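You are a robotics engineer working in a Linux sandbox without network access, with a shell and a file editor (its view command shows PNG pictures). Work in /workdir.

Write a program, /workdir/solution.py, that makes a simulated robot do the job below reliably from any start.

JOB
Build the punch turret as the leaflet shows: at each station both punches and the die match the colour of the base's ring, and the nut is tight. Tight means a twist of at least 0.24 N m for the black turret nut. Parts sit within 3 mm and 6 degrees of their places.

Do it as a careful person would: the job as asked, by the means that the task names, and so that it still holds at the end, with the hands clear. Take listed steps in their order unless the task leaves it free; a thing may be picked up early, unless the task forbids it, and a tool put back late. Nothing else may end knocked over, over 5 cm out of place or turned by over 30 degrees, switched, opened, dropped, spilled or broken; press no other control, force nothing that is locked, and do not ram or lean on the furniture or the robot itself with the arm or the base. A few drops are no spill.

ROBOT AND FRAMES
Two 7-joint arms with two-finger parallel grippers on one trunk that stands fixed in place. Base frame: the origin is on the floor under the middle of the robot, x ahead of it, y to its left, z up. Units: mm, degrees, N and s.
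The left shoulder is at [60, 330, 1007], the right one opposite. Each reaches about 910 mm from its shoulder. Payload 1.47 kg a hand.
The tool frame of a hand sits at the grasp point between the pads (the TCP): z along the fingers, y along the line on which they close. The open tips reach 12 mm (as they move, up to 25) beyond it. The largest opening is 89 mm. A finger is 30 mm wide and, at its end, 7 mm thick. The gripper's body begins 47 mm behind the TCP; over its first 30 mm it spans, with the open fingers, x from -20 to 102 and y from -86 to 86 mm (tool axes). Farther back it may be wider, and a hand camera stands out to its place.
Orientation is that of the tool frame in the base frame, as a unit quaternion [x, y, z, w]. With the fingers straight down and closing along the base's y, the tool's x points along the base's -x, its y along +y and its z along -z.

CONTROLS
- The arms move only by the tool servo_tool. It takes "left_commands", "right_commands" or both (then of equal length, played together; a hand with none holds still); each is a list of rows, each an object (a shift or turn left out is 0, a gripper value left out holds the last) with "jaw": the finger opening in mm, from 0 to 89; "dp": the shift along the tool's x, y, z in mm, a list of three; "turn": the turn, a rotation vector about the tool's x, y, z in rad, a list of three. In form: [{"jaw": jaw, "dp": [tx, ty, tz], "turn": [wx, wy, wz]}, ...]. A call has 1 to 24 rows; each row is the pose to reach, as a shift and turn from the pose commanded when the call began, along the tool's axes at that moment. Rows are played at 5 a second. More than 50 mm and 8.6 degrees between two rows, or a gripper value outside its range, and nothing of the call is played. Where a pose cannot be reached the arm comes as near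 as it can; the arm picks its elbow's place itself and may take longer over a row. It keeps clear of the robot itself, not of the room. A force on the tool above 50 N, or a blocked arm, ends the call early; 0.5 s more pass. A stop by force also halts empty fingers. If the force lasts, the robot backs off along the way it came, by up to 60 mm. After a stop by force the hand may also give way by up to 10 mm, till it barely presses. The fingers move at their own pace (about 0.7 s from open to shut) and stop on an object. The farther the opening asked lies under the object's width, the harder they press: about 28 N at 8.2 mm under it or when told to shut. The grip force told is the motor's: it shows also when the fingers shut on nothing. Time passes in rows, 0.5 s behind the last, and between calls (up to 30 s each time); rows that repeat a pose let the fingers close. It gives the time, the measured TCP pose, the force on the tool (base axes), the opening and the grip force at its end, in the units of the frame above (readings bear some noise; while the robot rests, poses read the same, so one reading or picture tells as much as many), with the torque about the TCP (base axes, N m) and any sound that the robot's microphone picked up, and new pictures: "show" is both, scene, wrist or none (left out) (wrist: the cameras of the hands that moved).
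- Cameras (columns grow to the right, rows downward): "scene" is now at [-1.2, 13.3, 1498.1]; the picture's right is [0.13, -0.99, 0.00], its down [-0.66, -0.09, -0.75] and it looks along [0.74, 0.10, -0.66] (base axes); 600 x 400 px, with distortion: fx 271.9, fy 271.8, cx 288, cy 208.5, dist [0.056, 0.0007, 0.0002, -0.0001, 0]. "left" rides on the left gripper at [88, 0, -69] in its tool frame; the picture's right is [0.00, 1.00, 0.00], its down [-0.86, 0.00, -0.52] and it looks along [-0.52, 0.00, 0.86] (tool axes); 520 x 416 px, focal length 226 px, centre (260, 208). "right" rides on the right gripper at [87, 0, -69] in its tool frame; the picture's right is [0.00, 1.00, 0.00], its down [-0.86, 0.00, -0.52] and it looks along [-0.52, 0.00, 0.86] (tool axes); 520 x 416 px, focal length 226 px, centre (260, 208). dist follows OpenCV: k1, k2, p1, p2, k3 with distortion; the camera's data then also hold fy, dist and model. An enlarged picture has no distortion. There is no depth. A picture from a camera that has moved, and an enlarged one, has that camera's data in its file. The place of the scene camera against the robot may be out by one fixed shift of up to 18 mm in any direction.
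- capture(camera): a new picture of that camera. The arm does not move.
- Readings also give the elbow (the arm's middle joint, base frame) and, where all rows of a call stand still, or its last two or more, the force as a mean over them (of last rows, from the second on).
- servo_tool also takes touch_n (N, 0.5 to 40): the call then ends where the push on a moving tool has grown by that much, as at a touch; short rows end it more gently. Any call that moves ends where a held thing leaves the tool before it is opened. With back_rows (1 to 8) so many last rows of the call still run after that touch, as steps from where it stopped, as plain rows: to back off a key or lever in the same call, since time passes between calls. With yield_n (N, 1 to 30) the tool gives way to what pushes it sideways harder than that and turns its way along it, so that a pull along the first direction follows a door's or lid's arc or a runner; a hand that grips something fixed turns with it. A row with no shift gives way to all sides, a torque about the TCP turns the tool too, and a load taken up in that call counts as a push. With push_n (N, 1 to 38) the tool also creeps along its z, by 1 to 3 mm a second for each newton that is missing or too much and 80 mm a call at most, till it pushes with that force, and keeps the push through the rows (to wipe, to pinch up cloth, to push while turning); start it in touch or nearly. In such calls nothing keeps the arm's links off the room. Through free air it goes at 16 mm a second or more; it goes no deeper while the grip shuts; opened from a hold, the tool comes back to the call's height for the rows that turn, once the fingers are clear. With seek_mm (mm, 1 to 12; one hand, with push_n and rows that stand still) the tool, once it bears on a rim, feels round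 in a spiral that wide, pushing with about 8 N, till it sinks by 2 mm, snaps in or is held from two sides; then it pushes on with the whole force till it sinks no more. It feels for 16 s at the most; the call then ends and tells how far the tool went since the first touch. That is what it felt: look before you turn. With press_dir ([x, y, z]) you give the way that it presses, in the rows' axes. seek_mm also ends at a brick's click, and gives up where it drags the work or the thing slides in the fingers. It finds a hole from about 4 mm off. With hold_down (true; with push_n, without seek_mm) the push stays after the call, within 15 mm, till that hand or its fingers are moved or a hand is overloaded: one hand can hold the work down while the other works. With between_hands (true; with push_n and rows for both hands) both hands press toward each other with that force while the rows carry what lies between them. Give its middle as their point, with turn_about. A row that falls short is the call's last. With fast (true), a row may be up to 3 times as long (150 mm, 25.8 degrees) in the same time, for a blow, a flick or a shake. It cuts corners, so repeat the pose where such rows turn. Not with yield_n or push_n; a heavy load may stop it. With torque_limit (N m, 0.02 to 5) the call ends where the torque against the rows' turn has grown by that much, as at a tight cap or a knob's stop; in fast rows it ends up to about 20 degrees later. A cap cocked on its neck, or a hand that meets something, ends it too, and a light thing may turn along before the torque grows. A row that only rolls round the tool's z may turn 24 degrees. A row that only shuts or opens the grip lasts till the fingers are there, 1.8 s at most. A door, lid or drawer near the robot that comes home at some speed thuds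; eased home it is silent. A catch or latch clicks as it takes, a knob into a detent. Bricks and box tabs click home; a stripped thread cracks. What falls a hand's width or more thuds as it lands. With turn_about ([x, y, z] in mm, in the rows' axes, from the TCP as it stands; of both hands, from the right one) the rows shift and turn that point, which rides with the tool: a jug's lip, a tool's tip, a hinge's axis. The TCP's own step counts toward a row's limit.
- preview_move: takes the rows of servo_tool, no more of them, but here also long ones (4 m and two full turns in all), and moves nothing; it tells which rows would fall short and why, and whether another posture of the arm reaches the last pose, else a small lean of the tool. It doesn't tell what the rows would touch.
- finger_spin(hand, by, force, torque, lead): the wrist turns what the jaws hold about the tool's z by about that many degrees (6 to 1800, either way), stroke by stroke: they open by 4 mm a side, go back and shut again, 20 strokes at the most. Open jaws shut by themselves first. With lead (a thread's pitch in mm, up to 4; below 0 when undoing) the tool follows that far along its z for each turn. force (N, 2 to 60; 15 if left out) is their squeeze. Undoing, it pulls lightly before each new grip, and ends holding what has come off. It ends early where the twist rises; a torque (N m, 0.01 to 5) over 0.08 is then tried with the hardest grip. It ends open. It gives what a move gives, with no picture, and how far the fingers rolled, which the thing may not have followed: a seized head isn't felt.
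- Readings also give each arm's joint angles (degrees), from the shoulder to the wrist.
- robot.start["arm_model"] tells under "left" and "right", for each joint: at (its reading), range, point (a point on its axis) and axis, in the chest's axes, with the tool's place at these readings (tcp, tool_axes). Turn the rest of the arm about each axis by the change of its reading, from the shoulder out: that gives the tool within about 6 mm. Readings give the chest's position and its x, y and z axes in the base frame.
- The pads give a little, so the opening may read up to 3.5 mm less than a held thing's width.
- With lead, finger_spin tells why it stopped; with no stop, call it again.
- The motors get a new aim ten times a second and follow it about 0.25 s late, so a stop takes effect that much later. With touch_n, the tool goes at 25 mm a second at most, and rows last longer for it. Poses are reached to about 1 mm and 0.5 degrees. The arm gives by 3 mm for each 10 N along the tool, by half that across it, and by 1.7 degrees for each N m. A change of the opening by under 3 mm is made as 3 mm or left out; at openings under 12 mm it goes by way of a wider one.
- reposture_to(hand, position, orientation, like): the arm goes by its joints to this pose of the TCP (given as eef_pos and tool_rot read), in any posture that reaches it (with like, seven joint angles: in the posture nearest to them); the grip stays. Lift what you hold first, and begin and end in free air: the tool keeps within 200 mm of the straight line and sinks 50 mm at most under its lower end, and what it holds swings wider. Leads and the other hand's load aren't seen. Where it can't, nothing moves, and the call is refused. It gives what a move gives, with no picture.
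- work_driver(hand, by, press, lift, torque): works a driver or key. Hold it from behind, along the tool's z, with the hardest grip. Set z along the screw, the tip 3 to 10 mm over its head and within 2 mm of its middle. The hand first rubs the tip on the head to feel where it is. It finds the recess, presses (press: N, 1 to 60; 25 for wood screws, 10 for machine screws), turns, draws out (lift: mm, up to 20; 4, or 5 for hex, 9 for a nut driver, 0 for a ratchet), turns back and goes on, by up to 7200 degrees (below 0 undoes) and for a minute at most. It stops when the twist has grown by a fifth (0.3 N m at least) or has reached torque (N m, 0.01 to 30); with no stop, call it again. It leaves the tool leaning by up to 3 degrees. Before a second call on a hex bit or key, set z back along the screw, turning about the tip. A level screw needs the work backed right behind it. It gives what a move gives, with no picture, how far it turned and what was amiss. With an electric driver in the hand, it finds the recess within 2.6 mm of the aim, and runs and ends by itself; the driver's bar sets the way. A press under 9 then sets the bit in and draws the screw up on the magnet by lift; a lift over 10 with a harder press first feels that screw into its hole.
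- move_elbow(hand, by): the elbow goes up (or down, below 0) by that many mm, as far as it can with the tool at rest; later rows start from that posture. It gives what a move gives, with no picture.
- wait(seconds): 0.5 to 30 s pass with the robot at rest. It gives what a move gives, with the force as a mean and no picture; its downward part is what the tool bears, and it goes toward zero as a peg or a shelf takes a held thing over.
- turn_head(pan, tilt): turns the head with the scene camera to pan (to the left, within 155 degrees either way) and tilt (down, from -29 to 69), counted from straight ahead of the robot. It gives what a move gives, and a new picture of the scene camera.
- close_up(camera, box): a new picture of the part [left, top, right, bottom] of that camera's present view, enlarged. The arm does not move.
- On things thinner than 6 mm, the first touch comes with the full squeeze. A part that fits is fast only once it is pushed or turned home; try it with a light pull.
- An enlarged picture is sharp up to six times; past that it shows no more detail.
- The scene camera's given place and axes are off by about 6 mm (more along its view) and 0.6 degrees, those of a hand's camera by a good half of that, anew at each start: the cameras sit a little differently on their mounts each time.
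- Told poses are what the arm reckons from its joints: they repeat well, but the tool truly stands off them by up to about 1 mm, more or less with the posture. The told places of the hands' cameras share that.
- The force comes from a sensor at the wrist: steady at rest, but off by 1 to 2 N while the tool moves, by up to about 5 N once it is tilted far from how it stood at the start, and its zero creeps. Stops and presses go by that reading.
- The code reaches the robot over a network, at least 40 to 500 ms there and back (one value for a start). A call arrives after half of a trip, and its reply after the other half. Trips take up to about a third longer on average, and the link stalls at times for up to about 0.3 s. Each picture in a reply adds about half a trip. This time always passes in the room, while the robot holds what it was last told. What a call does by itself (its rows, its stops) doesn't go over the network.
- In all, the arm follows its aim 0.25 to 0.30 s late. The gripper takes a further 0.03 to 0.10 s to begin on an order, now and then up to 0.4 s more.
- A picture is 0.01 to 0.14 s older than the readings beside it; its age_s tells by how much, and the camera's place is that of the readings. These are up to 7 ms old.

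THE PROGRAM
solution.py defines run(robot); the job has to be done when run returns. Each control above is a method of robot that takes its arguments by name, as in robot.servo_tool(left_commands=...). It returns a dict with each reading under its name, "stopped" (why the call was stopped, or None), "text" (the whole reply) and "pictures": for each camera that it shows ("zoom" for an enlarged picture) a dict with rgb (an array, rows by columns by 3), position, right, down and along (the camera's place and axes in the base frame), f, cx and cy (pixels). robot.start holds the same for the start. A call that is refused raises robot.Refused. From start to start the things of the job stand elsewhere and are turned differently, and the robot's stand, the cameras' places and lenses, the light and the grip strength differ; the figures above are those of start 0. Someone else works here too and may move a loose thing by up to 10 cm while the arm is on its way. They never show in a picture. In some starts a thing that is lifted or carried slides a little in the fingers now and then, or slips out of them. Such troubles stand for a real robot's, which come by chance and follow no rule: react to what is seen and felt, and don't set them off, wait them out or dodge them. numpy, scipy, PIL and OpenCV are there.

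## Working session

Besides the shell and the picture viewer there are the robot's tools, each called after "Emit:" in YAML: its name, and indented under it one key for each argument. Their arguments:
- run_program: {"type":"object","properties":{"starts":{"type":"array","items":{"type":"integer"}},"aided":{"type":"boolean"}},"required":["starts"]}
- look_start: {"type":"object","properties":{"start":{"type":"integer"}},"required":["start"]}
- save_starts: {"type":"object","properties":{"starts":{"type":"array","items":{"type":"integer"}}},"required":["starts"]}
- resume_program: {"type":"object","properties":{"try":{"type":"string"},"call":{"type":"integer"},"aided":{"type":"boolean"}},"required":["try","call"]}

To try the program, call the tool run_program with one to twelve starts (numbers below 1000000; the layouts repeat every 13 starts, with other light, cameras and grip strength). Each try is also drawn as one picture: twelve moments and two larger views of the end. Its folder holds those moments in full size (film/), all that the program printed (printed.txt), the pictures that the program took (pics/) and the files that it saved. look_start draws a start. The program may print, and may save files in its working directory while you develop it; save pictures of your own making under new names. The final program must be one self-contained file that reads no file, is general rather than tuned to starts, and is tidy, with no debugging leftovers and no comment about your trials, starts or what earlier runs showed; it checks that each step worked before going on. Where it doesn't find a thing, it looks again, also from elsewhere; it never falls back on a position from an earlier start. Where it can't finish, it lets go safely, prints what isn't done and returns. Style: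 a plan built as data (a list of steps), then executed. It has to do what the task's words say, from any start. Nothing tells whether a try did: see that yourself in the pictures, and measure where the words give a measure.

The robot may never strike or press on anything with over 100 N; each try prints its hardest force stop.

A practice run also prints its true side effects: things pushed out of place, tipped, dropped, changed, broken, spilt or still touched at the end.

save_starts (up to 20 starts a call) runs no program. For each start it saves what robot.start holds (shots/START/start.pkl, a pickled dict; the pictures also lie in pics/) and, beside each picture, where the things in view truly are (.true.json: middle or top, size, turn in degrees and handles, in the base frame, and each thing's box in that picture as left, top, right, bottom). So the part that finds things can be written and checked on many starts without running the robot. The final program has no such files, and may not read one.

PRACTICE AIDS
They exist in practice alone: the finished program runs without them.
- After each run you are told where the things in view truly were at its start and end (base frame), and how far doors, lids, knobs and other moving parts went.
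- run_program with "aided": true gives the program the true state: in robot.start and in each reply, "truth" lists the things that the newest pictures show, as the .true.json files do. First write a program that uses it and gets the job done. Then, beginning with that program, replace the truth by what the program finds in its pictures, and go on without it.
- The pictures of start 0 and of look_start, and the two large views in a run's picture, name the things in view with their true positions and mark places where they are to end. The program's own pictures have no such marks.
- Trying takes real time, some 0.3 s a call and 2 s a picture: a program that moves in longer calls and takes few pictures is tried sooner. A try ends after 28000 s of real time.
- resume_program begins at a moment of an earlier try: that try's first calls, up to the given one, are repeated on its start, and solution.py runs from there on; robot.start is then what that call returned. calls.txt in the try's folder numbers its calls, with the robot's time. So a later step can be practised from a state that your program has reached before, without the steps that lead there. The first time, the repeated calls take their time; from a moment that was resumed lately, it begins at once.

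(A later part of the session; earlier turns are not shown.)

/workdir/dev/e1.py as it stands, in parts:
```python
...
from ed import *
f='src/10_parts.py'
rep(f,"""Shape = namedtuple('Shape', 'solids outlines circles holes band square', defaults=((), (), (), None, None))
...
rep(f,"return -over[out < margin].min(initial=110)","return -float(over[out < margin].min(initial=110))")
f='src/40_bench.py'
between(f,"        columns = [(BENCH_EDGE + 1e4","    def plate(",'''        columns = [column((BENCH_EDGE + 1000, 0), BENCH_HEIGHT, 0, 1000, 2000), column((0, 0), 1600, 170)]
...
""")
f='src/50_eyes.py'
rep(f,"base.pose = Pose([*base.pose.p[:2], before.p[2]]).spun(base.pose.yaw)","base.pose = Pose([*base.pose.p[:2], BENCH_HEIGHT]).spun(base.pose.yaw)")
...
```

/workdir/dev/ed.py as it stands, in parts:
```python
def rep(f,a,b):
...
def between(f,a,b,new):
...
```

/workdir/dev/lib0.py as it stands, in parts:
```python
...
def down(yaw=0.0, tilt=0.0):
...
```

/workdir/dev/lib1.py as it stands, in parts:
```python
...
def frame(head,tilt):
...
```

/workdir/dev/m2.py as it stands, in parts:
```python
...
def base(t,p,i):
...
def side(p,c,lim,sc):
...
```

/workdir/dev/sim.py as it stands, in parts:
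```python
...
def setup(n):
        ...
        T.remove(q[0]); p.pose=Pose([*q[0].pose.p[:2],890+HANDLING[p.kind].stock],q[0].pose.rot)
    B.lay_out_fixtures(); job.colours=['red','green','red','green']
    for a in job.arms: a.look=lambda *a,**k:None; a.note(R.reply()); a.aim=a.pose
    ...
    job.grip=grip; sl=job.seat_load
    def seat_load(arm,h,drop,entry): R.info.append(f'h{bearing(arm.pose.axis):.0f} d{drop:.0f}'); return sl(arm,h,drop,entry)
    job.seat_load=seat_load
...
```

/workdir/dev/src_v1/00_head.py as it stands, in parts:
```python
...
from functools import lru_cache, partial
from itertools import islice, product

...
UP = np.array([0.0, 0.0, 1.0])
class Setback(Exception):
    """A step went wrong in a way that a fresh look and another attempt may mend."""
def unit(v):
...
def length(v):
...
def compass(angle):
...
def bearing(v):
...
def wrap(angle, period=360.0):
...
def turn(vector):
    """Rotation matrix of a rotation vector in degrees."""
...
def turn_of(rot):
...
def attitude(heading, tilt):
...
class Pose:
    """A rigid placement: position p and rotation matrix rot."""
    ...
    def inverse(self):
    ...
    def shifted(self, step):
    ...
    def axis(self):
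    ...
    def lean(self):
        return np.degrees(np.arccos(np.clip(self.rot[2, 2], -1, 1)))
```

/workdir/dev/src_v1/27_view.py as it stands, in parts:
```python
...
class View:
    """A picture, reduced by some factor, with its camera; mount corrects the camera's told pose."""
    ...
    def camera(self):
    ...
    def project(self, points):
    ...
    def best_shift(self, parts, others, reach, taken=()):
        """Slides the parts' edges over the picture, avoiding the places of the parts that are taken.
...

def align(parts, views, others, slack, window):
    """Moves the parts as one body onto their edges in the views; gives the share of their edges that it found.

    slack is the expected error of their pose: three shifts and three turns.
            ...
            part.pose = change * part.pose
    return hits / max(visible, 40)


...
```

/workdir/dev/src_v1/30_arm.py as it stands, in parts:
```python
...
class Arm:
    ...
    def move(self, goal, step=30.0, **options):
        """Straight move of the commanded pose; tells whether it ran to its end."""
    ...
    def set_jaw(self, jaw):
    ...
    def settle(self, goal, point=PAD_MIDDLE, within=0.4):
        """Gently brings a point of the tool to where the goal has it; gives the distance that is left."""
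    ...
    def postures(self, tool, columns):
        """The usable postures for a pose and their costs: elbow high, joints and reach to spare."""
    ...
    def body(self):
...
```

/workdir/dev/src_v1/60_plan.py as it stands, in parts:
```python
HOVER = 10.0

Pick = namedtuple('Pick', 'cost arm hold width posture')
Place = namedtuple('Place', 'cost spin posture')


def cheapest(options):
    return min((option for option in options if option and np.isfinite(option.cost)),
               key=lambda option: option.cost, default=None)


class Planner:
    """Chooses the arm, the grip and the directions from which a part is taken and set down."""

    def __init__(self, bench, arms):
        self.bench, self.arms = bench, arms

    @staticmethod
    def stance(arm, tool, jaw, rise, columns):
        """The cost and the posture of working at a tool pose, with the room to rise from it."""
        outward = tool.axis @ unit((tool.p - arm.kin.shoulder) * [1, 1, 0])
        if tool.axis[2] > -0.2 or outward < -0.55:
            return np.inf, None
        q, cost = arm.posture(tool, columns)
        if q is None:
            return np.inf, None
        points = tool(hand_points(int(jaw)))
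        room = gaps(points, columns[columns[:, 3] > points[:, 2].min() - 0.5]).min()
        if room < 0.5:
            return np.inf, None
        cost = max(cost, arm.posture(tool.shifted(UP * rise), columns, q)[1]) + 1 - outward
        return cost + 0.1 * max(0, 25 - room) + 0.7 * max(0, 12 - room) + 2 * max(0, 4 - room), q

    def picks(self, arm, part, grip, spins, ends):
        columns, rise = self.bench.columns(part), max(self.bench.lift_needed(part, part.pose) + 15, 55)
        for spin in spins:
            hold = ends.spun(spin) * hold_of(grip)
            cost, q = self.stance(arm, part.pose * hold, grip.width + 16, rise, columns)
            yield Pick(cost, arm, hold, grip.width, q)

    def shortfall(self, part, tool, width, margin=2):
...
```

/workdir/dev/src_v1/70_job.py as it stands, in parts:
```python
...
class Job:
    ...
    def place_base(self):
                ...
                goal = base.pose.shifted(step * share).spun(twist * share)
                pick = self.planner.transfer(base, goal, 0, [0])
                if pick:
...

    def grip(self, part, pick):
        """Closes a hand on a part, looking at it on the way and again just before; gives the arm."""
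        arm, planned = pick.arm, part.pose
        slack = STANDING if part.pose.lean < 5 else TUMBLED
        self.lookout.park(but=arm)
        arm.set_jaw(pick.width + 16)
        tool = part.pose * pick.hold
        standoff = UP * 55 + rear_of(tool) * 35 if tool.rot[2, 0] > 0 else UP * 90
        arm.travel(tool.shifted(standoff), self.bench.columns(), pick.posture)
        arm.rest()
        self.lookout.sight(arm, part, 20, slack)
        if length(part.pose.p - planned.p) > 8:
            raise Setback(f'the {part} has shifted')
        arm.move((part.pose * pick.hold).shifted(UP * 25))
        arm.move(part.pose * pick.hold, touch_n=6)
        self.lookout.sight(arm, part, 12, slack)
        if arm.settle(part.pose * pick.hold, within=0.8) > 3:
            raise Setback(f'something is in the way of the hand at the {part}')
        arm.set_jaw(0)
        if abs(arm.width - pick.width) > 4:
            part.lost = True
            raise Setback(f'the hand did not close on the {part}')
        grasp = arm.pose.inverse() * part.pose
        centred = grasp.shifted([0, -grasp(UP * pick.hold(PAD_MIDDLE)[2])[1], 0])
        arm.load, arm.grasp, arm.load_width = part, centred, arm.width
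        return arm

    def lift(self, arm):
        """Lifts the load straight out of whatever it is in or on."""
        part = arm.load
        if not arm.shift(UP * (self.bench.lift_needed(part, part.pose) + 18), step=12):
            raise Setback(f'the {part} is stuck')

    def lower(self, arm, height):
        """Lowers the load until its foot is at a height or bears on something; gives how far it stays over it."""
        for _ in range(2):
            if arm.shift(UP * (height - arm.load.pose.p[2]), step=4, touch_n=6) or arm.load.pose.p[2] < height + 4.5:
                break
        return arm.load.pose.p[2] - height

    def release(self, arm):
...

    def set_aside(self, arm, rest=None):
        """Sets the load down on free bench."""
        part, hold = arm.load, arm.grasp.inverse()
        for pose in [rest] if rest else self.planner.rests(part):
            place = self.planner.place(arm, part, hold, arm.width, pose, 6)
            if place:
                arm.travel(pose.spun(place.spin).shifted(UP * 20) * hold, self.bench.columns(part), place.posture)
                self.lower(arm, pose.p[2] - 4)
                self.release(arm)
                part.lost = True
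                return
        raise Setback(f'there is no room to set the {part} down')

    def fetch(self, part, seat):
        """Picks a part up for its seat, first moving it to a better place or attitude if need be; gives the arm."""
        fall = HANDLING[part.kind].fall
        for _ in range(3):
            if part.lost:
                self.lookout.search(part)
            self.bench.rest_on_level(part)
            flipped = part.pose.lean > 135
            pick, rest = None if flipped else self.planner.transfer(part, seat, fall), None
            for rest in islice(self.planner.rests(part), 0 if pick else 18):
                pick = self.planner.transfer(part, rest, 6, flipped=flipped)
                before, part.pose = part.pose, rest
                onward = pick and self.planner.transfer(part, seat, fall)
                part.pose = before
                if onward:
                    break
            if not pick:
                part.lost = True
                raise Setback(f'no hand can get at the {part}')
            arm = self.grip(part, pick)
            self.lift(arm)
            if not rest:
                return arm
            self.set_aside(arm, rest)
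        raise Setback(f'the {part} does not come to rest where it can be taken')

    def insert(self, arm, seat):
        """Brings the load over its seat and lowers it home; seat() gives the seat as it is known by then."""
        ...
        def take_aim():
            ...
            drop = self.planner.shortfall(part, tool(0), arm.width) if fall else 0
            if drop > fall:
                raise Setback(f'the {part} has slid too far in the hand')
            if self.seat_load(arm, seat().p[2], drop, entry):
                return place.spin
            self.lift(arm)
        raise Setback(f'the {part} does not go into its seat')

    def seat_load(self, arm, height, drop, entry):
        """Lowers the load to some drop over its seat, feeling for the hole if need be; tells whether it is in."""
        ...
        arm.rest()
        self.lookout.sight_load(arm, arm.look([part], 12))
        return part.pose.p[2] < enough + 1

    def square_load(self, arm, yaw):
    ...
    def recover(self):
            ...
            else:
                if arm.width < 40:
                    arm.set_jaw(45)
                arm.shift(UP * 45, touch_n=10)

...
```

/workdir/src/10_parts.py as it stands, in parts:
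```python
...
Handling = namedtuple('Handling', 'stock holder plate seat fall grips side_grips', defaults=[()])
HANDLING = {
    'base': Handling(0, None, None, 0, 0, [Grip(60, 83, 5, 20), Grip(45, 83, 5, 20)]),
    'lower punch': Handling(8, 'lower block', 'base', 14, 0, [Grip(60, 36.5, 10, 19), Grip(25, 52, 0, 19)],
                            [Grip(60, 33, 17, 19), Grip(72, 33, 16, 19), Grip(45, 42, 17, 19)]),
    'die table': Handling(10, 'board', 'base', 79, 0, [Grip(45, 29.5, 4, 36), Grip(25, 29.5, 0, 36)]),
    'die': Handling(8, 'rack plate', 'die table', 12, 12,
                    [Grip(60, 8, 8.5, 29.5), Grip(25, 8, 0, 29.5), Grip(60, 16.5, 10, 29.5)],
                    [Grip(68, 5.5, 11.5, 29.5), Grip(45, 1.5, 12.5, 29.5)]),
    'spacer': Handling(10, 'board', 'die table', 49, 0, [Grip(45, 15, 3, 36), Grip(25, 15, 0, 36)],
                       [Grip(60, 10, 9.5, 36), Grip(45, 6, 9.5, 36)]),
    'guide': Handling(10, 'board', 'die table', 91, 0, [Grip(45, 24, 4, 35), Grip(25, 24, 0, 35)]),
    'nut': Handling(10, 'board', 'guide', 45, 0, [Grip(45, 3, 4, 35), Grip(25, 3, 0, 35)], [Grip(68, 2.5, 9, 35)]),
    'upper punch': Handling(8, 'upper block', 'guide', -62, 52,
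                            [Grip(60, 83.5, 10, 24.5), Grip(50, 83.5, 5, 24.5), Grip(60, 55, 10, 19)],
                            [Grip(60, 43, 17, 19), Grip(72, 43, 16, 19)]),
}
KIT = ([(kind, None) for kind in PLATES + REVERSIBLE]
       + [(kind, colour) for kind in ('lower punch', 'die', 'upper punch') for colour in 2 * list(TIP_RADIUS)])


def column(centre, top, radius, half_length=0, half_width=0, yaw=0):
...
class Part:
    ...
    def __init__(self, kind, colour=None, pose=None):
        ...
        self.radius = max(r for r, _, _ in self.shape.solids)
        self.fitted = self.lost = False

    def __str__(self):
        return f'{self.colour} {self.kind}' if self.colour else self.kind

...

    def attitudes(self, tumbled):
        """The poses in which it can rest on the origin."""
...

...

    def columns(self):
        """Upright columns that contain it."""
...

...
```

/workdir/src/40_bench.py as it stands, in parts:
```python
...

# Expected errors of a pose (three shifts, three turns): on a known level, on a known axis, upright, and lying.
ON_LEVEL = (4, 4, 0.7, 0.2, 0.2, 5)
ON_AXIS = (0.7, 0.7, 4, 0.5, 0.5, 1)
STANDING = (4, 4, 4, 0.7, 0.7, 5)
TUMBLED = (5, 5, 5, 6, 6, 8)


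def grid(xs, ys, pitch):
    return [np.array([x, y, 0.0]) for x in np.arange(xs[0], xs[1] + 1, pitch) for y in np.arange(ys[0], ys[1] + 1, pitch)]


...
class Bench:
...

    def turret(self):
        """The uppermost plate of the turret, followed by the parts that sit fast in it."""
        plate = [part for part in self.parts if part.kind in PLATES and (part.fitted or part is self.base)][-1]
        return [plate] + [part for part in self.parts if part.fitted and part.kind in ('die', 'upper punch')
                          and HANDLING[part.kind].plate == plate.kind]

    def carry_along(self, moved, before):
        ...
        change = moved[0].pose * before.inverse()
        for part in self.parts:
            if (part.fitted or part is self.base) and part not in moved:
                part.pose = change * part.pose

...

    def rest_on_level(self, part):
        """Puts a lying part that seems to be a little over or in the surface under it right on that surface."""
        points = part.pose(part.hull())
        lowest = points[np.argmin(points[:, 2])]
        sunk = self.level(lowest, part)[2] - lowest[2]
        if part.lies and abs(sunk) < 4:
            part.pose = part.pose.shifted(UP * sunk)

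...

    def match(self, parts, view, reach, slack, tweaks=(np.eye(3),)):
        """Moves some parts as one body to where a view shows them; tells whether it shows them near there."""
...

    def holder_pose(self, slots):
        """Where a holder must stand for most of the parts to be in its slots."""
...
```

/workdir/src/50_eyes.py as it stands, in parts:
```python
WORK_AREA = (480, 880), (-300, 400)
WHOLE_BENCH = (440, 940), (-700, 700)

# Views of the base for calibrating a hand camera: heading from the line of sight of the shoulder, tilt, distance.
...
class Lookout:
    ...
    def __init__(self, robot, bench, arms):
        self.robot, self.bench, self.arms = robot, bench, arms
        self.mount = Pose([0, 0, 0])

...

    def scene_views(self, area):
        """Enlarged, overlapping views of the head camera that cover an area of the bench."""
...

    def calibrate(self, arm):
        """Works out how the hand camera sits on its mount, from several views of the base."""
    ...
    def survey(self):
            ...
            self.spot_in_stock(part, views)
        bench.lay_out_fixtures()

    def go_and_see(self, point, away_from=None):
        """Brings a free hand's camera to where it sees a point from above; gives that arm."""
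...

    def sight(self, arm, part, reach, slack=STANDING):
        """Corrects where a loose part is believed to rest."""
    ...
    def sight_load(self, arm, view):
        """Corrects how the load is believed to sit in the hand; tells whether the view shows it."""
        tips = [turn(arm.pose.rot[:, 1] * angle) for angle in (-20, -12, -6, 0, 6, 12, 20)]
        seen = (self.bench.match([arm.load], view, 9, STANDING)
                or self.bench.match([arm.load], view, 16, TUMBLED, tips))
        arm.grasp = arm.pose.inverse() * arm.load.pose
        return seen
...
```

View /workdir/dev/a.png

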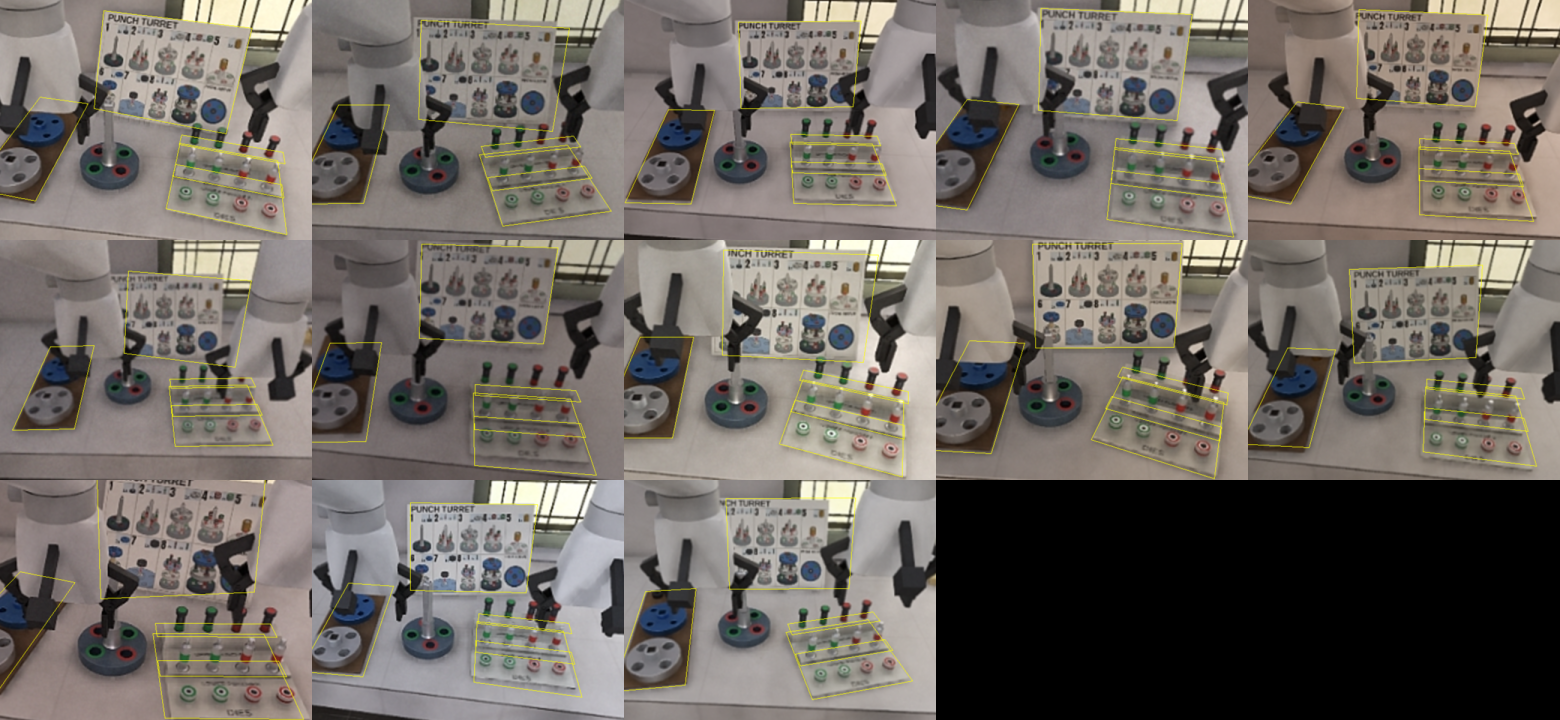

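```bash
cd /workdir; cat > dev/e2.py <<'E'
import sys; sys.path.insert(0,'dev')
from ed import *
f='src/00_head.py'
rep(f,'''        return np.degrees(np.arccos(np.clip(self.rot[2, 2], -1, 1)))
''','''        return np.degrees(np.arccos(np.clip(self.rot[2, 2], -1, 1)))


ORIGIN = Pose([0, 0, 0])
''')
f='src/10_parts.py'
between(f,"HANDLING = {","KIT = ",'''HANDLING = {
    'base': Handling(0, None, None, 0, 0, [Grip(60, 83, 5, 20), Grip(45, 83, 5, 20)]),
    'lower punch': Handling(8, 'lower block', 'base', 14, 0, [Grip(60, 36.5, 10, 19), Grip(25, 52, 0, 19)],
                            [Grip(60, 33, 17, 19), Grip(72, 33, 16, 19), Grip(60, 21, 17, 19), Grip(45, 38, 17, 19),
                             Grip(90, 22, 12, 19), Grip(90, 40, 12, 19)]),
    'die table': Handling(10, 'board', 'base', 79, 0, [Grip(45, 29.5, 4, 36), Grip(25, 29.5, 0, 36)]),
    'die': Handling(8, 'rack plate', 'die table', 12, 12,
                    [Grip(60, 8, 8.5, 29.5), Grip(25, 8, 0, 29.5), Grip(60, 16.5, 10, 29.5)],
                    [Grip(68, 5.5, 12, 29.5), Grip(60, -4, 14, 29.5), Grip(90, -4, 11, 29.5), Grip(60, 16.5, 10, 29.5)]),
    'spacer': Handling(10, 'board', 'die table', 49, 0, [Grip(45, 15, 3, 36), Grip(25, 15, 0, 36)],
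                       [Grip(60, 10, 11, 36), Grip(45, 6, 11, 36), Grip(90, 6, 11, 36)]),
    'guide': Handling(10, 'board', 'die table', 91, 0, [Grip(45, 24, 4, 35), Grip(25, 24, 0, 35)]),
    'nut': Handling(10, 'board', 'guide', 45, 0, [Grip(45, 3, 4, 35), Grip(25, 3, 0, 35)],
                    [Grip(68, 2.5, 9, 35), Grip(90, -7, 11, 35)]),
    'upper punch': Handling(8, 'upper block', 'guide', -62, 52,
                            [Grip(60, 83.5, 10, 24.5), Grip(50, 83.5, 5, 24.5), Grip(60, 55, 10, 19)],
                            [Grip(60, 43, 17, 19), Grip(72, 43, 16, 19), Grip(45, 46, 17, 19), Grip(60, 22, 17, 19),
                             Grip(90, 24, 12, 19), Grip(90, 44, 12, 19)]),
}
''')
rep(f,"""        self.fitted = self.lost = False

    def __str__""","""        self.fitted = self.lost = False
        self.fumbles = 0

    def __str__""")
between(f,"    def attitudes(self","    def columns(self):",'''    def attitudes(self, slopes=()):
        """Poses with its middle on the origin: upright and, given some slopes, upside down and on its side."""
        if self.kind in PLATES:
            tips = [np.zeros(3), *compass(np.arange(0, 360, 45)) * 15] if any(slopes) else [np.zeros(3)]
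            rots = [turn(tip) @ turn(UP * yaw) for tip, yaw in product(tips, range(-40, 50, 10))]
        else:
            ways = range(0, 180 if self.kind in REVERSIBLE else 360, 10 if self.height > 50 else 20)
            rots = [np.eye(3)] + [turn([180, 0, 0])] * (bool(slopes) and self.kind in ('die', 'upper punch'))
            rots += [turn(UP * way) @ turn([0, 90 + slope, 0]) for way, slope in product(ways, slopes)]
        return [Pose(-rot[:, 2] * self.height / 2, rot) for rot in rots]

    def resting(self, slopes=()):
        """The same attitudes, raised to rest on the origin."""
        return [pose.shifted(-UP * pose(self.hull())[:, 2].min()) for pose in self.attitudes(slopes)]

    def hull(self):
        """Points on its surface and axis, in its own frame."""
        ring = np.vstack([compass(np.arange(0, 360, 15 if self.radius > 30 else 30)), np.zeros(3)])
        return np.vstack([ring * r + z * UP for r, bottom, top in self.shape.solids
                          for z in np.linspace(bottom, top, (top - bottom) // 20 + 2)])

''')
f='src/27_view.py'
rep(f,'''def align(parts, views, others, slack, window):
    """Moves the parts as one body onto their edges in the views; gives the share of their edges that it found.
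''','''# How well a pose explains a picture: the edges found less those missed, and the share found.
Fit = namedtuple('Fit', 'evidence share')


def crossing(views, points):
    """Where the lines of sight from some views through some points meet."""
    across = [np.eye(3) - np.outer(*2 * [unit(point - view.camera.p)]) for view, point in zip(views, points)]
    return np.linalg.solve(sum(across), sum(a @ point for a, point in zip(across, points)))


def align(parts, views, others, slack, window):
    """Moves the parts as one body onto their edges in the views, and gives the Fit.
''')
rep(f,"return hits / max(visible, 40)","return Fit(2 * hits - visible, hits / max(visible, 40))")
f='src/40_bench.py'
between(f,"    def match(self","    def holder_pose",'''    def match(self, parts, view, reach, slack, tweaks=()):
        """Moves some parts as one body to where a view shows them; tells whether it shows them near there.

        The tweaks are changes of their pose to start from as well.
        """
        others = self.things(*parts)
        taken = [part for part in others if part.colour and part.colour == parts[0].colour and not part.fitted]
        starts, trials = [], []
        for tweak in (ORIGIN, *tweaks):
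            copies = [part.at(tweak * part.pose) for part in parts]
            score, shift = view.best_shift(copies, others, reach, taken)
            starts.append((score, [copy.at(copy.pose.shifted(shift)) for copy in copies]))
        for _, copies in starts[:1] + sorted(starts[1:], key=lambda start: -start[0])[:8]:
            fit = align(copies, [view], others, slack, 2.5)
            trials.append((fit.evidence * (1 if trials else 1.2), fit.share, copies))
        _, share, copies = max(trials, key=lambda trial: trial[0])
        for part, copy in zip(parts, copies) if share >= GOOD_MATCH else ():
            part.pose = copy.pose
        return share >= GOOD_MATCH

    def hunt(self, part, views, spots, poses, reach, holder=None):
        """Tries some poses round each spot; gives the likeliest poses of a part with their fits, best first."""
        roof = self.turret()[0].pose.p[2] + 5 if part is not self.base else 0
        taken = [other for other in self.things(part) if other.kind in HANDLING and other.kind not in PLATES
                 and not (other.fitted and other.pose.p[2] + other.height < roof)]

        def screen(guess):
            return [Fixture(holder, Pose([*guess.pose.p[:2], BENCH_HEIGHT]))] if holder else []
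        guesses = []
        for spot in spots:
            view = most_central(views, spot)
            for pose in poses:
                guess = part.at(pose.shifted(spot))
                score, shift = view.best_shift([guess], screen(guess), reach, taken)
                guesses.append((score, view, part.at(guess.pose.shifted(shift))))
        found = []
        for _, view, guess in sorted(guesses, key=lambda guess: -guess[0])[:12]:
            slack = TUMBLED if 10 < guess.pose.lean < 170 else ON_LEVEL if holder else STANDING
            fit = align([guess], [view], screen(guess) or self.things(part), slack, 4)
            hidden = [other.hides(guess.pose(guess.hull()), view.camera.p) for other in self.things(part)
                      if other.kind in PLATES and not other.fitted]
            if (all(length(guess.middle - other.middle) > other.radius + 5 for other in taken)
                    and all(share.mean() < 0.8 for share in hidden)):
                found.append((fit, guess.pose))
        return sorted(found, key=lambda find: -find[0].evidence)

''')
rep(f,'''    def rest_on_level(self, part):
        """Puts a lying part that seems to be a little over or in the surface under it right on that surface."""
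        points = part.pose(part.hull())
        lowest = points[np.argmin(points[:, 2])]
        sunk = self.level(lowest, part)[2] - lowest[2]
        if part.lies and abs(sunk) < 4:
''','''    def rest_on_level(self, part):
        """Puts a lying part that seems to be a little over or in the surface under it right on that surface."""
        points = part.pose(part.hull())
        lowest = points[np.argmin(points[:, 2])]
        sunk = self.level(lowest, part)[2] - lowest[2]
        if part.lies and abs(sunk) < 3:
''')
f='src/50_eyes.py'
rep(f,"self.mount = Pose([0, 0, 0])","self.mount = ORIGIN")
between(f,"    def scene_views(self","    def calibrate(",'''    def scene_views(self, area, zoom=3.3):
        """Enlarged, overlapping views of the head camera that cover an area of the bench."""
        self.park()
        whole = View(self.robot.capture(camera='scene')['pictures']['scene'], self.mount)
        pixels = whole.project(np.array(list(product(*area, (BENCH_HEIGHT, BENCH_HEIGHT + 100)))))
        size = np.int32(whole.size / zoom)
        low, high = pixels.min(0) - 15, pixels.max(0) + 15 - size
        middle = (low + high) / 2
        first, last = (np.clip(p, 0, whole.size - size) for p in (np.minimum(low, middle), np.maximum(high, middle)))
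        counts = np.ceil((last - first) / (size - 50)).astype(int) + 1
        views = []
        for corner in np.int32(list(product(*map(np.linspace, first, last, counts)))):
            picture = self.robot.close_up(camera='scene', box=[*corner.tolist(), *(corner + size).tolist()])
            views.append(View(picture['pictures']['zoom'], self.mount, max(1, picture['pictures']['zoom']['f'] / 850)))
        return views

    def spot_in_stock(self, part, views):
        """Looks for a part that stands as it was laid out."""
        how = HANDLING[part.kind]
        spots = [spot + UP * (BENCH_HEIGHT + how.stock) for spot in grid(*WORK_AREA, 100)]
        found = self.bench.hunt(part, views, spots, part.resting(), 60, how.holder or 'board')
        part.lost = not found or found[0][0].share < 0.5
        part.pose = Pose(np.mean(spots, 0)) if part.lost else found[0][1]

''')
rep(f,"bench.lay_out_fixtures()","bench.lay_out_fixtures(self.scene_views(LEAFLET_AREA, 2)[0])")
rep(f,"WHOLE_BENCH = (440, 940), (-700, 700)\n","LEAFLET_AREA = (800, 1100), (-280, 220)\nWHOLE_BENCH = (440, 940), (-700, 700)\n")
between(f,"    def go_and_see(","    def sight(self",'''    def go_and_see(self, point, unlike=()):
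        """Brings a free hand's camera to where it sees a point from above, away from some views; gives that arm."""
        columns, options = self.bench.columns(), []
        for arm, turned, (tilt, distance) in product(self.arms, range(-80, 81, 40), ((35, 260), (55, 260), (45, 400))):
            goal = arm.viewpoint(point, bearing(point - arm.kin.shoulder) + turned, tilt, distance)
            sight = unit(goal(arm.lens.p) - point)
            if (arm.load or gaps(goal(arm.body()), columns).min() < 25
                    or any(length(sight - unit(view.camera.p - point)) < 0.35 for view in unlike)):
                continue
            around = point + 5 * UP + compass(np.arange(0, 360, 45)) * 6
            hidden = np.any([thing.hides(around, goal(arm.lens.p)) for thing in self.bench.things()
                             if length((thing.middle - point)[:2]) > 20], 0).mean()
            cost = arm.posture(goal, columns)[1] + distance / 50 + length(goal.p - arm.pose.p) / 300 + 15 * hidden
            options.append((cost, arm, goal))
        cost, arm, goal = min(options, key=lambda option: option[0], default=(np.inf, None, None))
        if np.isinf(cost):
            return None
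        self.park(but=arm)
        arm.travel(goal, columns)
        arm.rest()
        return arm

    def outlooks(self, part):
        """Ever wider sets of views, each with the spots of the bench that it covers and the slopes to try there."""
        def from_above(centre):
            arm = self.go_and_see(self.bench.level(centre))
            if arm:
                view = arm.look([part.at(Pose(self.bench.level(centre)))], 150)
                yield [view], [centre + step for step in grid((-100, 100), (-100, 100), 100)], (0, -25, 25)
        last = np.clip(part.middle, *np.array([*WHOLE_BENCH, (0, 0)]).T)
        yield from from_above(last)
        yield self.scene_views(WHOLE_BENCH), grid(*WHOLE_BENCH, 100), (0,)
        for centre in sorted(grid((500, 800), (-525, 525), 150), key=lambda centre: length(centre - last)):
            yield from from_above(centre)

    def search(self, part):
        """Finds a part that has been moved or dropped, however it has come to rest."""
        bench, last, seats, tried = self.bench, part.pose, [], []
        part.lost = True
        self.arms[0].rest(2)
        if part is not bench.base and not part.fitted and bench.plate(HANDLING[part.kind].plate) in bench.built():
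            seats = [bench.seat(part.kind, station) for station in (range(4) if part.colour else [None])]
            seats = [seat.p + UP * rise for seat in seats for rise in (0, bench.lift_needed(part, seat))]
        for views, spots, slopes in self.outlooks(part):
            if part.fitted or part is bench.base:
                spots, slopes = [np.array([*spot[:2], last.p[2]]) for spot in spots], ()
            else:
                spots = [bench.level(spot) for spot in spots] + seats
            found = bench.hunt(part, views, spots, part.resting(slopes), 60)
            for fit, guess in [(fit, part.at(pose)) for fit, pose in found if fit.share > 0.45]:
                if sum(length(guess.middle - middle) < 30 for middle in tried) < 1 + (fit is found[0][0]):
                    tried.append(guess.middle)
                    if self.confirm(part, guess):
                        return
        part.pose = last
        raise Setback(f'the {part} is nowhere to be seen')

    def confirm(self, part, guess):
        """Checks from two sides whether a lost part is near a guess, and takes it as found if so."""
        bench, attitudes = self.bench, part.attitudes(range(-60, 61, 15))
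        taken, views, sightings = [], [], []
        while len(views) < 2:
            arm = len(taken) < 2 + len(views) and self.go_and_see(guess.middle, taken)
            if not arm:
                return False
            taken.append(arm.look([guess], 45))
            found = bench.hunt(part, taken[-1:], [guess.middle], attitudes, 35)
            if found and found[0][0].share >= GOOD_MATCH:
                guess = part.at(found[0][1])
                views.append(taken[-1])
                sightings.append(guess)
        middle = crossing(views, [sighting.middle for sighting in sightings])
        trials = sorted((part.at(pose.shifted(middle)) for pose in attitudes),
                        key=lambda trial: -sum(view.best_shift([trial], [], 3)[0] for view in views))
        fit, best = max(((align([trial], views, bench.things(), TUMBLED, 3), trial) for trial in sightings + trials[:8]),
                        key=lambda result: result[0])
        if fit.share < GOOD_MATCH:
            return False
        twist = wrap(part.pose.yaw - best.pose.yaw)
        part.pose, part.lost = best.pose.spun(twist - wrap(twist, 90)), False
        bench.rest_on_level(part)
        return True

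''')
between(f,"        tips = [turn(arm.pose","        arm.grasp = arm.pose.inverse()",'''        part, pads = arm.load, arm.pose(PAD_MIDDLE)
        slips = [Pose(pads, turn(arm.pose.rot[:, 1] * angle)) * Pose(-pads - part.pose.axis * slide)
                 for angle, slide in product(range(-24, 25, 8), range(-6, 31, 6))]
        seen = self.bench.match([part], view, 7, IN_HAND, slips)
''')
f='src/40_bench.py'
rep(f,'''        plate = [part for part in self.parts if part.kind in PLATES and (part.fitted or part is self.base)][-1]
''','''        plate = [part for part in self.built() if part.kind in PLATES][-1]
''')
rep(f,'''    def turret(self):''','''    def built(self):
        return [part for part in self.parts if part.fitted or part is self.base]

    def turret(self):''')
rep(f,'''        for part in self.parts:
            if (part.fitted or part is self.base) and part not in moved:''','''        for part in self.built():
            if part not in moved:''')
rep(f,"""# Expected errors of a pose (three shifts, three turns): on a known level, on a known axis, upright, and lying.
""","""# Expected errors of a pose: three shifts and three turns.
""")
rep(f,"TUMBLED = (5","IN_HAND = (4, 4, 4, 1.5, 1.5, 5)\nTUMBLED = (5")
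rep(f,'''def grid(xs, ys, pitch):
    return [np.array([x, y, 0.0]) for x in np.arange(xs[0], xs[1] + 1, pitch) for y in np.arange(ys[0], ys[1] + 1, pitch)]
''','''def grid(xs, ys, pitch):
    return [np.array([x, y, 0.0]) for x, y in product(*(range(low, high + 1, pitch) for low, high in (xs, ys)))]
''')
open('src/60_plan.py','w').write('''HOVER = 10.0

Pick = namedtuple('Pick', 'cost arm hold tool width jaw posture')
Place = namedtuple('Place', 'cost spin posture')
Shove = namedtuple('Shove', 'cost arm tool stroke posture')


def cheapest(options):
    return min((option for option in options if option and np.isfinite(option.cost)),
               key=lambda option: option.cost, default=None)


def holds_on(part, lean):
    """The tool poses in a part's frame that suit it at some lean, each with a cost and the width between the pads."""
    how = HANDLING[part.kind]
    holds = [(3 * rank, hold_of(grip), grip.width) for rank, grip in enumerate(how.grips) if lean < 45]
    for (rank, grip), shallower, mirrored in product(enumerate(how.side_grips), (0, 3.5), (False, True)):
        if lean > 10 and not (mirrored and grip.tilt == 90):
            hold = hold_of(grip._replace(ahead=grip.ahead + shallower))
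            holds.append((1 + rank + shallower, part.reversed(ORIGIN) * hold if mirrored else hold, grip.width))
    return sorted(holds, key=lambda hold: hold[0])


class Planner:
    """Chooses the arm, the grip and the directions from which a part is taken and set down."""

    def __init__(self, bench, arms):
        self.bench, self.arms = bench, arms

    @staticmethod
    def stance(arm, tool, jaw, rise, columns, least=0.5):
        """The cost and the posture of working at a tool pose, with some room to the sides and to rise from it."""
        outward = tool.axis @ unit((tool.p - arm.kin.shoulder) * [1, 1, 0])
        points = tool(hand_points(int(jaw)))
        if tool.axis[2] > -0.2 or outward < -0.55:
            return np.inf, None
        out, over = offsets(points[points[:, 2] < points[:, 2].min() + 25], columns)
        if out[over < 0.5].min(initial=np.inf) < least:
            return np.inf, None
        q, cost = arm.posture(tool, columns)
        if q is None:
            return np.inf, None
        room = gaps(points, higher_than(columns, points[:, 2].min() - 0.5)).min()
        if room < 0.5:
            return np.inf, None
        cost = max(cost, arm.posture(tool.shifted(UP * rise), columns, q)[1]) + 1 - outward
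        return cost + 0.1 * max(0, 25 - room) + 0.7 * max(0, 12 - room) + 2 * max(0, 4 - room), q

    def picks(self, part, pose, least=0.5):
        """The ways to take a part at a pose, in lists of those that lead to the same choice of placings."""
        columns, rise = self.bench.columns(part), max(self.bench.lift_needed(part, pose) + 15, 55)
        spins = range(0, 360, 90 if part.kind == 'base' else 10)
        for (penalty, hold, width), arm in product(holds_on(part, pose.lean), self.arms):
            picks, jaw = [], width + (9 if part.at(pose).lies else 16)
            for spun in (ORIGIN.spun(spin) * hold for spin in spins):
                cost, q = self.stance(arm, pose * spun, jaw, rise, columns, least)
                if np.isfinite(cost):
                    picks.append(Pick(cost + penalty, arm, spun, pose * spun, width, jaw, q))
            yield from [[pick] for pick in picks] if part.kind in PLATES else filter(None, [picks])

    def shortfall(self, part, tool, width, margin=2):
        """How far over a tool pose the hand has to let go of a part, so as to touch nothing."""
        return max(0, rise_to_clear(tool(hand_points(int(width) + 8)), self.bench.columns(part), margin) + 1)

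    def place(self, arm, part, hold, width, target, fall, spins=None):
        """The best way to set a held part down at a target, into which it may fall by some height."""
        columns, entry = self.bench.columns(part), self.bench.lift_needed(part, target) + HOVER
        options = []
        for spin in spins or range(0, 360, 90 if part.kind in PLATES else 5):
            tool = target.spun(spin) * hold
            if tool.axis[2] > -0.2 or not len(arm.kin.postures(tool.p, tool.rot)[0]):
                continue
            for drop in {self.shortfall(part, tool, width, margin) for margin in (2, 7)} if fall else [0]:
                if drop <= fall:
                    cost, q = self.stance(arm, tool.shifted(UP * drop), width + 8, entry - drop, columns)
                    options.append(Place(cost + drop / 4, spin, q))
        return cheapest(options)

    def transfer(self, part, picks, target, fall, spins=None):
        """The best of some picks from which a part can be set down at a target, or None."""
        best = None
        for alike in sorted(picks, key=lambda alike: cheapest(alike).cost):
            first = cheapest(alike)
            if best and best.cost < first.cost + 2:
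                break
            place = self.place(first.arm, part, first.hold, first.width, target, fall, spins)
            for pick in alike if place else ():
                swing = (target.spun(place.spin) * first.hold).rot @ pick.tool.rot.T
                best = cheapest([best, pick._replace(cost=pick.cost + place.cost + length(turn_of(swing)) / 50)])
        return best

    def rests(self, part):
        """Poses on free bench in front of the robot in which a part can be left, upright ones first."""
        columns, hull = self.bench.columns(part), part.hull()
        spots = sorted(grid((460, 760), (-420, 380), 50), key=lambda spot: length(spot - [540, 60, 0]))
        upright, *others = part.resting((0,))
        lying = [pose for pose in others if part.at(pose).lies and abs(pose.axis[0]) > 0.7][::2]
        for poses in ([upright] * (part.kind != 'upper punch'), lying):
            for spot, pose in product([self.bench.level(spot, part) for spot in spots], poses):
                points = pose.shifted(spot)(hull)
                around = spot + compass(np.arange(0, 360, 45)) * (np.ptp(points[:, :2], axis=0).max() / 2 + 10)
                if (gaps(points, higher_than(columns, spot[2] + 1)).min() > 18
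                        and gaps(around - 0.5 * UP, columns).max() < 0):
                    yield pose.shifted(spot)

    def relay(self, part, picks, seat):
        """A pick and a place to rest from which a part can be taken afresh for its seat, or None."""
        for lies, rests in groupby(self.rests(part), lambda rest: part.at(rest).lies):
            usable = [alike for alike in picks if lies or alike[0].hold.axis[2] < -0.2]
            for rest in islice(rests, 40 if usable else 0):
                pick = self.transfer(part, usable, rest, 6)
                if pick and self.transfer(part, islice(self.picks(part, rest), 4), seat, HANDLING[part.kind].fall):
                    return pick, rest
        return None

    def push(self, part, stroke):
        """The best way to push a part along a stroke with the shut fingers, or None."""
        columns, hull, way = self.bench.columns(part), part.pose(part.hull()), unit(stroke)
        own, steps = np.array(part.columns()), np.linspace(0, 1, int(length(stroke) / 15) + 2)[:, None, None] * stroke
        options = []
        for heading, tilt, aside in product(range(0, 360, 90), (0, 20, 40), (0, -7, 7)):
            rot = attitude(bearing(way) + heading, tilt)
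            tool = Pose(part.middle + np.cross(UP, way) * aside - rot @ [0, 0, 24], rot)
            tool = tool.shifted(way * ((hull - part.middle) @ way).min())
            points = tool(hand_points(0))
            tips = points[points[:, 2] < points[:, 2].min() + 60]
            back = next(way * d for d in range(0, 200, 3) if gaps(tips - way * d - 8 * UP, own).min() > 4)
            rise = max(rise_to_clear(np.vstack(tips - back + steps), columns, 2.5) + 2, -8)
            tool = tool.shifted(UP * rise - back)
            if points[:, 2].min() + rise < hull[:, 2].max() - 8:
                for arm in self.arms:
                    stances = [self.stance(arm, tool.shifted(stroke * share), 0, 60, columns) for share in (0, 0.5, 1)]
                    cost = max(cost for cost, _ in stances) + rise / 2 + abs(aside) / 4 + length(back) / 10
                    options.append(Shove(cost, arm, tool, stroke + back - way * 2, stances[0][1]))
        return cheapest(options)

    def shove(self, part):
        """The shortest push that brings a part to where a hand can take it, or None."""
        hull = part.pose(part.hull())
        walls = higher_than(self.bench.columns(part), hull[:, 2].min() + 3)
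        ways = compass(bearing(part.pose.axis) + np.arange(0, 360, 45 if part.height < 50 else 90))
        floor = self.bench.level(part.middle, part)[2]
        for distance, way in product((20, 45, 80, 120, 170, 230), sorted(ways, key=lambda way: -way[0])):
            rooms = [gaps(hull + way * step, walls).min() for step in range(0, distance + 1, 5)]
            end = self.bench.level(part.middle + way * distance, part)
            goal = part.pose.shifted(way * distance + UP * min(0, end[2] - floor))
            may_roll_off = way[0] < -0.5 and end[0] < BENCH_EDGE + 150
            if min(rooms) > min(rooms[0], 2) - 2.5 and end[0] > BENCH_EDGE + 30 and not may_roll_off:
                shove = any(self.picks(part, goal, 4)) and self.push(part, way * distance)
                if shove:
                    return shove
        return None
''')
rep('src/00_head.py','from itertools import islice, product','from itertools import groupby, islice, product')
f='src/70_job.py'
rep(f,"pick = self.planner.transfer(base, goal, 0, [0])","pick = self.planner.transfer(base, self.planner.picks(base, base.pose), goal, 0, [0])")
between(f,"    def grip(self","    def lower(self",'''    def grip(self, part, pick):
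        """Closes a hand on a part, looking at it on the way and again just before; gives the arm."""
        arm, planned = pick.arm, part.pose
        slack = STANDING if part.pose.lean < 5 else TUMBLED
        self.lookout.park(but=arm)
        arm.set_jaw(pick.jaw)
        standoff = UP * 55 + rear_of(pick.tool) * 35 if pick.tool.rot[2, 0] > 0 else UP * 75
        arm.travel(pick.tool.shifted(standoff), self.bench.columns(), pick.posture)
        arm.rest()
        self.lookout.sight(arm, part, 20, slack)
        if length(part.pose.p - planned.p) > 8:
            raise Setback(f'the {part} has shifted')
        part.fumbles += 1
        arm.move((part.pose * pick.hold).shifted(UP * 25))
        if part.lies:
            arm.rest()
            self.lookout.sight(arm, part, 12, slack)
            arm.settle((part.pose * pick.hold).shifted(UP * 22), within=0.8)
        arm.move(arm.aim.shifted(UP * ((part.pose * pick.hold).p[2] - arm.pose.p[2])), touch_n=6)
        self.lookout.sight(arm, part, 12, slack)
        if arm.settle(part.pose * pick.hold, within=0.8) > 3:
            raise Setback(f'something is in the way of the hand at the {part}')
        arm.set_jaw(0)
        if abs(arm.width - pick.width) > 4:
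            part.lost = True
            raise Setback(f'the hand did not close on the {part}')
        grasp = arm.pose.inverse() * part.pose
        centred = grasp.shifted([0, -grasp(UP * pick.hold(PAD_MIDDLE)[2])[1], 0])
        arm.load, arm.grasp, arm.load_width, part.fumbles = part, centred, arm.width, 0
        return arm

    def lift(self, arm):
        """Lifts the load straight out of whatever it is in or on, and checks that it has come along."""
        part = arm.load
        for _ in range(3):
            if not arm.shift(UP * (self.bench.lift_needed(part, part.pose) + 18), step=12):
                raise Setback(f'the {part} is stuck')
            arm.rest()
            self.lookout.sight_load(arm, arm.look([part], 15))
            if not self.bench.lift_needed(part, part.pose.shifted(UP * -10)):
                return

''')
between(f,"    def set_aside(self","    def insert(self",'''    def set_aside(self, arm, rest=None):
        """Sets the load down on free bench."""
        part, hold = arm.load, arm.grasp.inverse()
        for pose in chain([rest] if rest else [], self.planner.rests(part)):
            place = self.planner.place(arm, part, hold, arm.width, pose, 6)
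            if place:
                arm.travel(pose.spun(place.spin).shifted(UP * 30) * hold, self.bench.columns(part), place.posture)
                self.lower(arm, pose.p[2] - 4)
                self.release(arm)
                part.lost = True
                return
        raise Setback(f'there is no room to set the {part} down')

    def shove(self, part):
        """Pushes a part that no hand can grip into the open."""
        shove = self.planner.shove(part)
        if not shove:
            part.lost, part.fumbles = True, 0
            raise Setback(f'no hand can get at the {part}')
        arm = shove.arm
        self.lookout.park(but=arm)
        arm.set_jaw(0)
        arm.travel(shove.tool.shifted(UP * 60), self.bench.columns(), shove.posture)
        arm.move(shove.tool.shifted(UP * 30))
        arm.settle(shove.tool.shifted(UP * 25), within=0.8)
        part.lost, part.fumbles = True, 0
        if not arm.shift(UP * -25, step=4, touch_n=5):
            arm.shift(UP * 2)
        start = arm.pose.p
        arm.shift(shove.stroke, step=4, touch_n=10)
        part.pose = part.pose.shifted(arm.pose.p - start)
        arm.shift(UP * 60 - unit(shove.stroke) * 5, step=12)

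    def fetch(self, part, seat):
        """Picks a part up for its seat, first moving it to a better place or attitude if need be; gives the arm."""
        for _ in range(4):
            if part.lost:
                self.lookout.search(part)
            picks = list(self.planner.picks(part, part.pose, 0.5 + 2.5 * part.fumbles))
            pick = self.planner.transfer(part, picks, seat, HANDLING[part.kind].fall)
            pick, rest = (pick, None) if pick else self.planner.relay(part, picks, seat) or (None, None)
            if not pick:
                self.shove(part)
                continue
            arm = self.grip(part, pick)
            self.lift(arm)
            if not rest:
                return arm
            self.set_aside(arm, rest)
        raise Setback(f'the {part} does not come to rest where it can be taken')

''')
rep('src/00_head.py','from itertools import groupby,','from itertools import chain, groupby,')
rep(f,'''        for _ in range(3):
            arm.move(tool(entry + HOVER))
            for _ in range(3):
                if not take_aim()[0]:
                    raise''','''        for again in range(3):
            arm.move(tool(entry + HOVER))
            for _ in range(3):
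                if not take_aim()[0]:
                    self.set_aside(arm)
                    raise''')
rep(f,'''            if drop > fall:
                raise Setback(f'the {part} has slid too far in the hand')
            if self.seat_load(arm, seat().p[2], drop, entry):
                return place.spin
''','''            if drop > fall:
                self.set_aside(arm)
                raise Setback(f'the {part} has slid too far in the hand')
            if self.seat_load(arm, seat().p[2], drop, entry, again):
                return
''')
rep(f,"def seat_load(self, arm, height, drop, entry):","def seat_load(self, arm, height, drop, entry, again):")
rep(f,'''        self.lookout.sight_load(arm, arm.look([part], 12))
        return part.pose.p[2] < enough + 1
''','''        seen = self.lookout.sight_load(arm, arm.look([part], 12))
        return (seen or again) and part.pose.p[2] < enough + 1 and part.pose.lean < 10
''')
rep(f,'''                if arm.width < 40:
                    arm.set_jaw(45)
''','''                arm.set_jaw(min(arm.width + 8, 89))
''')
rep('src/30_arm.py',"self.mount = Pose([0, 0, 0])","self.mount = ORIGIN")
E
python3 dev/e2.py
python3 - <<'E'
import sys; sys.path.insert(0,'/workdir/dev')
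from ed import *
f='/workdir/dev/sim.py'
rep(f,"B.lay_out_fixtures();","S=R.start; B.lay_out_fixtures(View(S['pictures']['scene'],ORIGIN));")
rep(f,"def seat_load(arm,h,drop,entry): R.info.append(f'h{bearing(arm.pose.axis):.0f} d{drop:.0f}'); return sl(arm,h,drop,entry)","def seat_load(arm,h,drop,entry,again): R.info.append(f'h{bearing(arm.pose.axis):.0f} d{drop:.0f}'); return sl(arm,h,drop,entry,again)")
E
time python3 dev/sim.py v 0
```

```text
start 0 [602. 111. 890.] 0.0
bring the base within reach   ['r t-60 h90 c2.8']  1 [] 0s
lower punch at the far right  ['r t-60 h-8 c8.9', 'h112 d0']  6 [156, 138, 119] 1s
lower punch at the near left  ['l t-60 h-38 c2.6', 'h-43 d0']  9 [119, 119, 119, 119, 119, 119] 1s
ower punch at the near right  ['r t-60 h52 c3.0', 'h42 d0']  8 [119, 119, 119, 119] 1s
 lower punch at the far left  ['l t-60 h-48 c7.1', 'h-118 d0']  11 [156, 150, 144, 138, 132, 125, 119] 1s
fit the die table             ['l t-45 h-26 c6.0', 'h-23 d0']  6 [145, 145, 151, 261, 288] 1s
fit the die at the far right  ['r t-60 h102 c10.1', 'h112 d8']  8 [119, 119, 119, 167, 167] 1s
fit the die at the near left  ['l t-60 h-38 c5.0', 'h-48 d8']  8 [59, 59, 59, 59, 167] 1s
it the die at the near right  ['r t-60 h52 c4.7', 'h42 d8']  7 [119, 119, 119, 119, 167] 1s
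fit the die at the far left   ['l t-60 h-58 c8.5', 'h-118 d8']  11 [119, 119, 119, 119, 119, 119, 119, 167] 1s
fit the spacer                ['l t-45 h-16 c6.1', 'h-23 d0']  10 [130, 130, 130, 130, 130, 286, 286] 1s
fit the guide                 ['l t-45 h-26 c5.8', 'h-23 d0']  9 [236, 236, 236, 236, 236, 282, 282] 1s
put the nut on                ['l t-45 h-20 c2.3', 'h-23 d0']  9 [178, 178, 178, 178, 178, 274, 274] 1s
tighten the nut               []  1 [] 0s
 upper punch at the far left  ['r t-50 h52 c12.9', 'h42 d1']  7 [320, 320, 320, 320, 320] 2s
upper punch at the far right  ['r t-60 h82 c10.5', 'h97 d1']  7 [176, 176, 328, 328] 2s
upper punch at the near left  ['l t-60 h2 c4.9', 'h-48 d1']  9 [176, 176, 176, 176, 176, 328] 1s
pper punch at the near right  ['r t-60 h62 c4.3', 'h57 d1']  6 [176, 176, 176, 328] 1s
withdraw the hands            []  1 [] 0s
real	0m18.959s
user	0m18.962s
sys	0m0.100s
```

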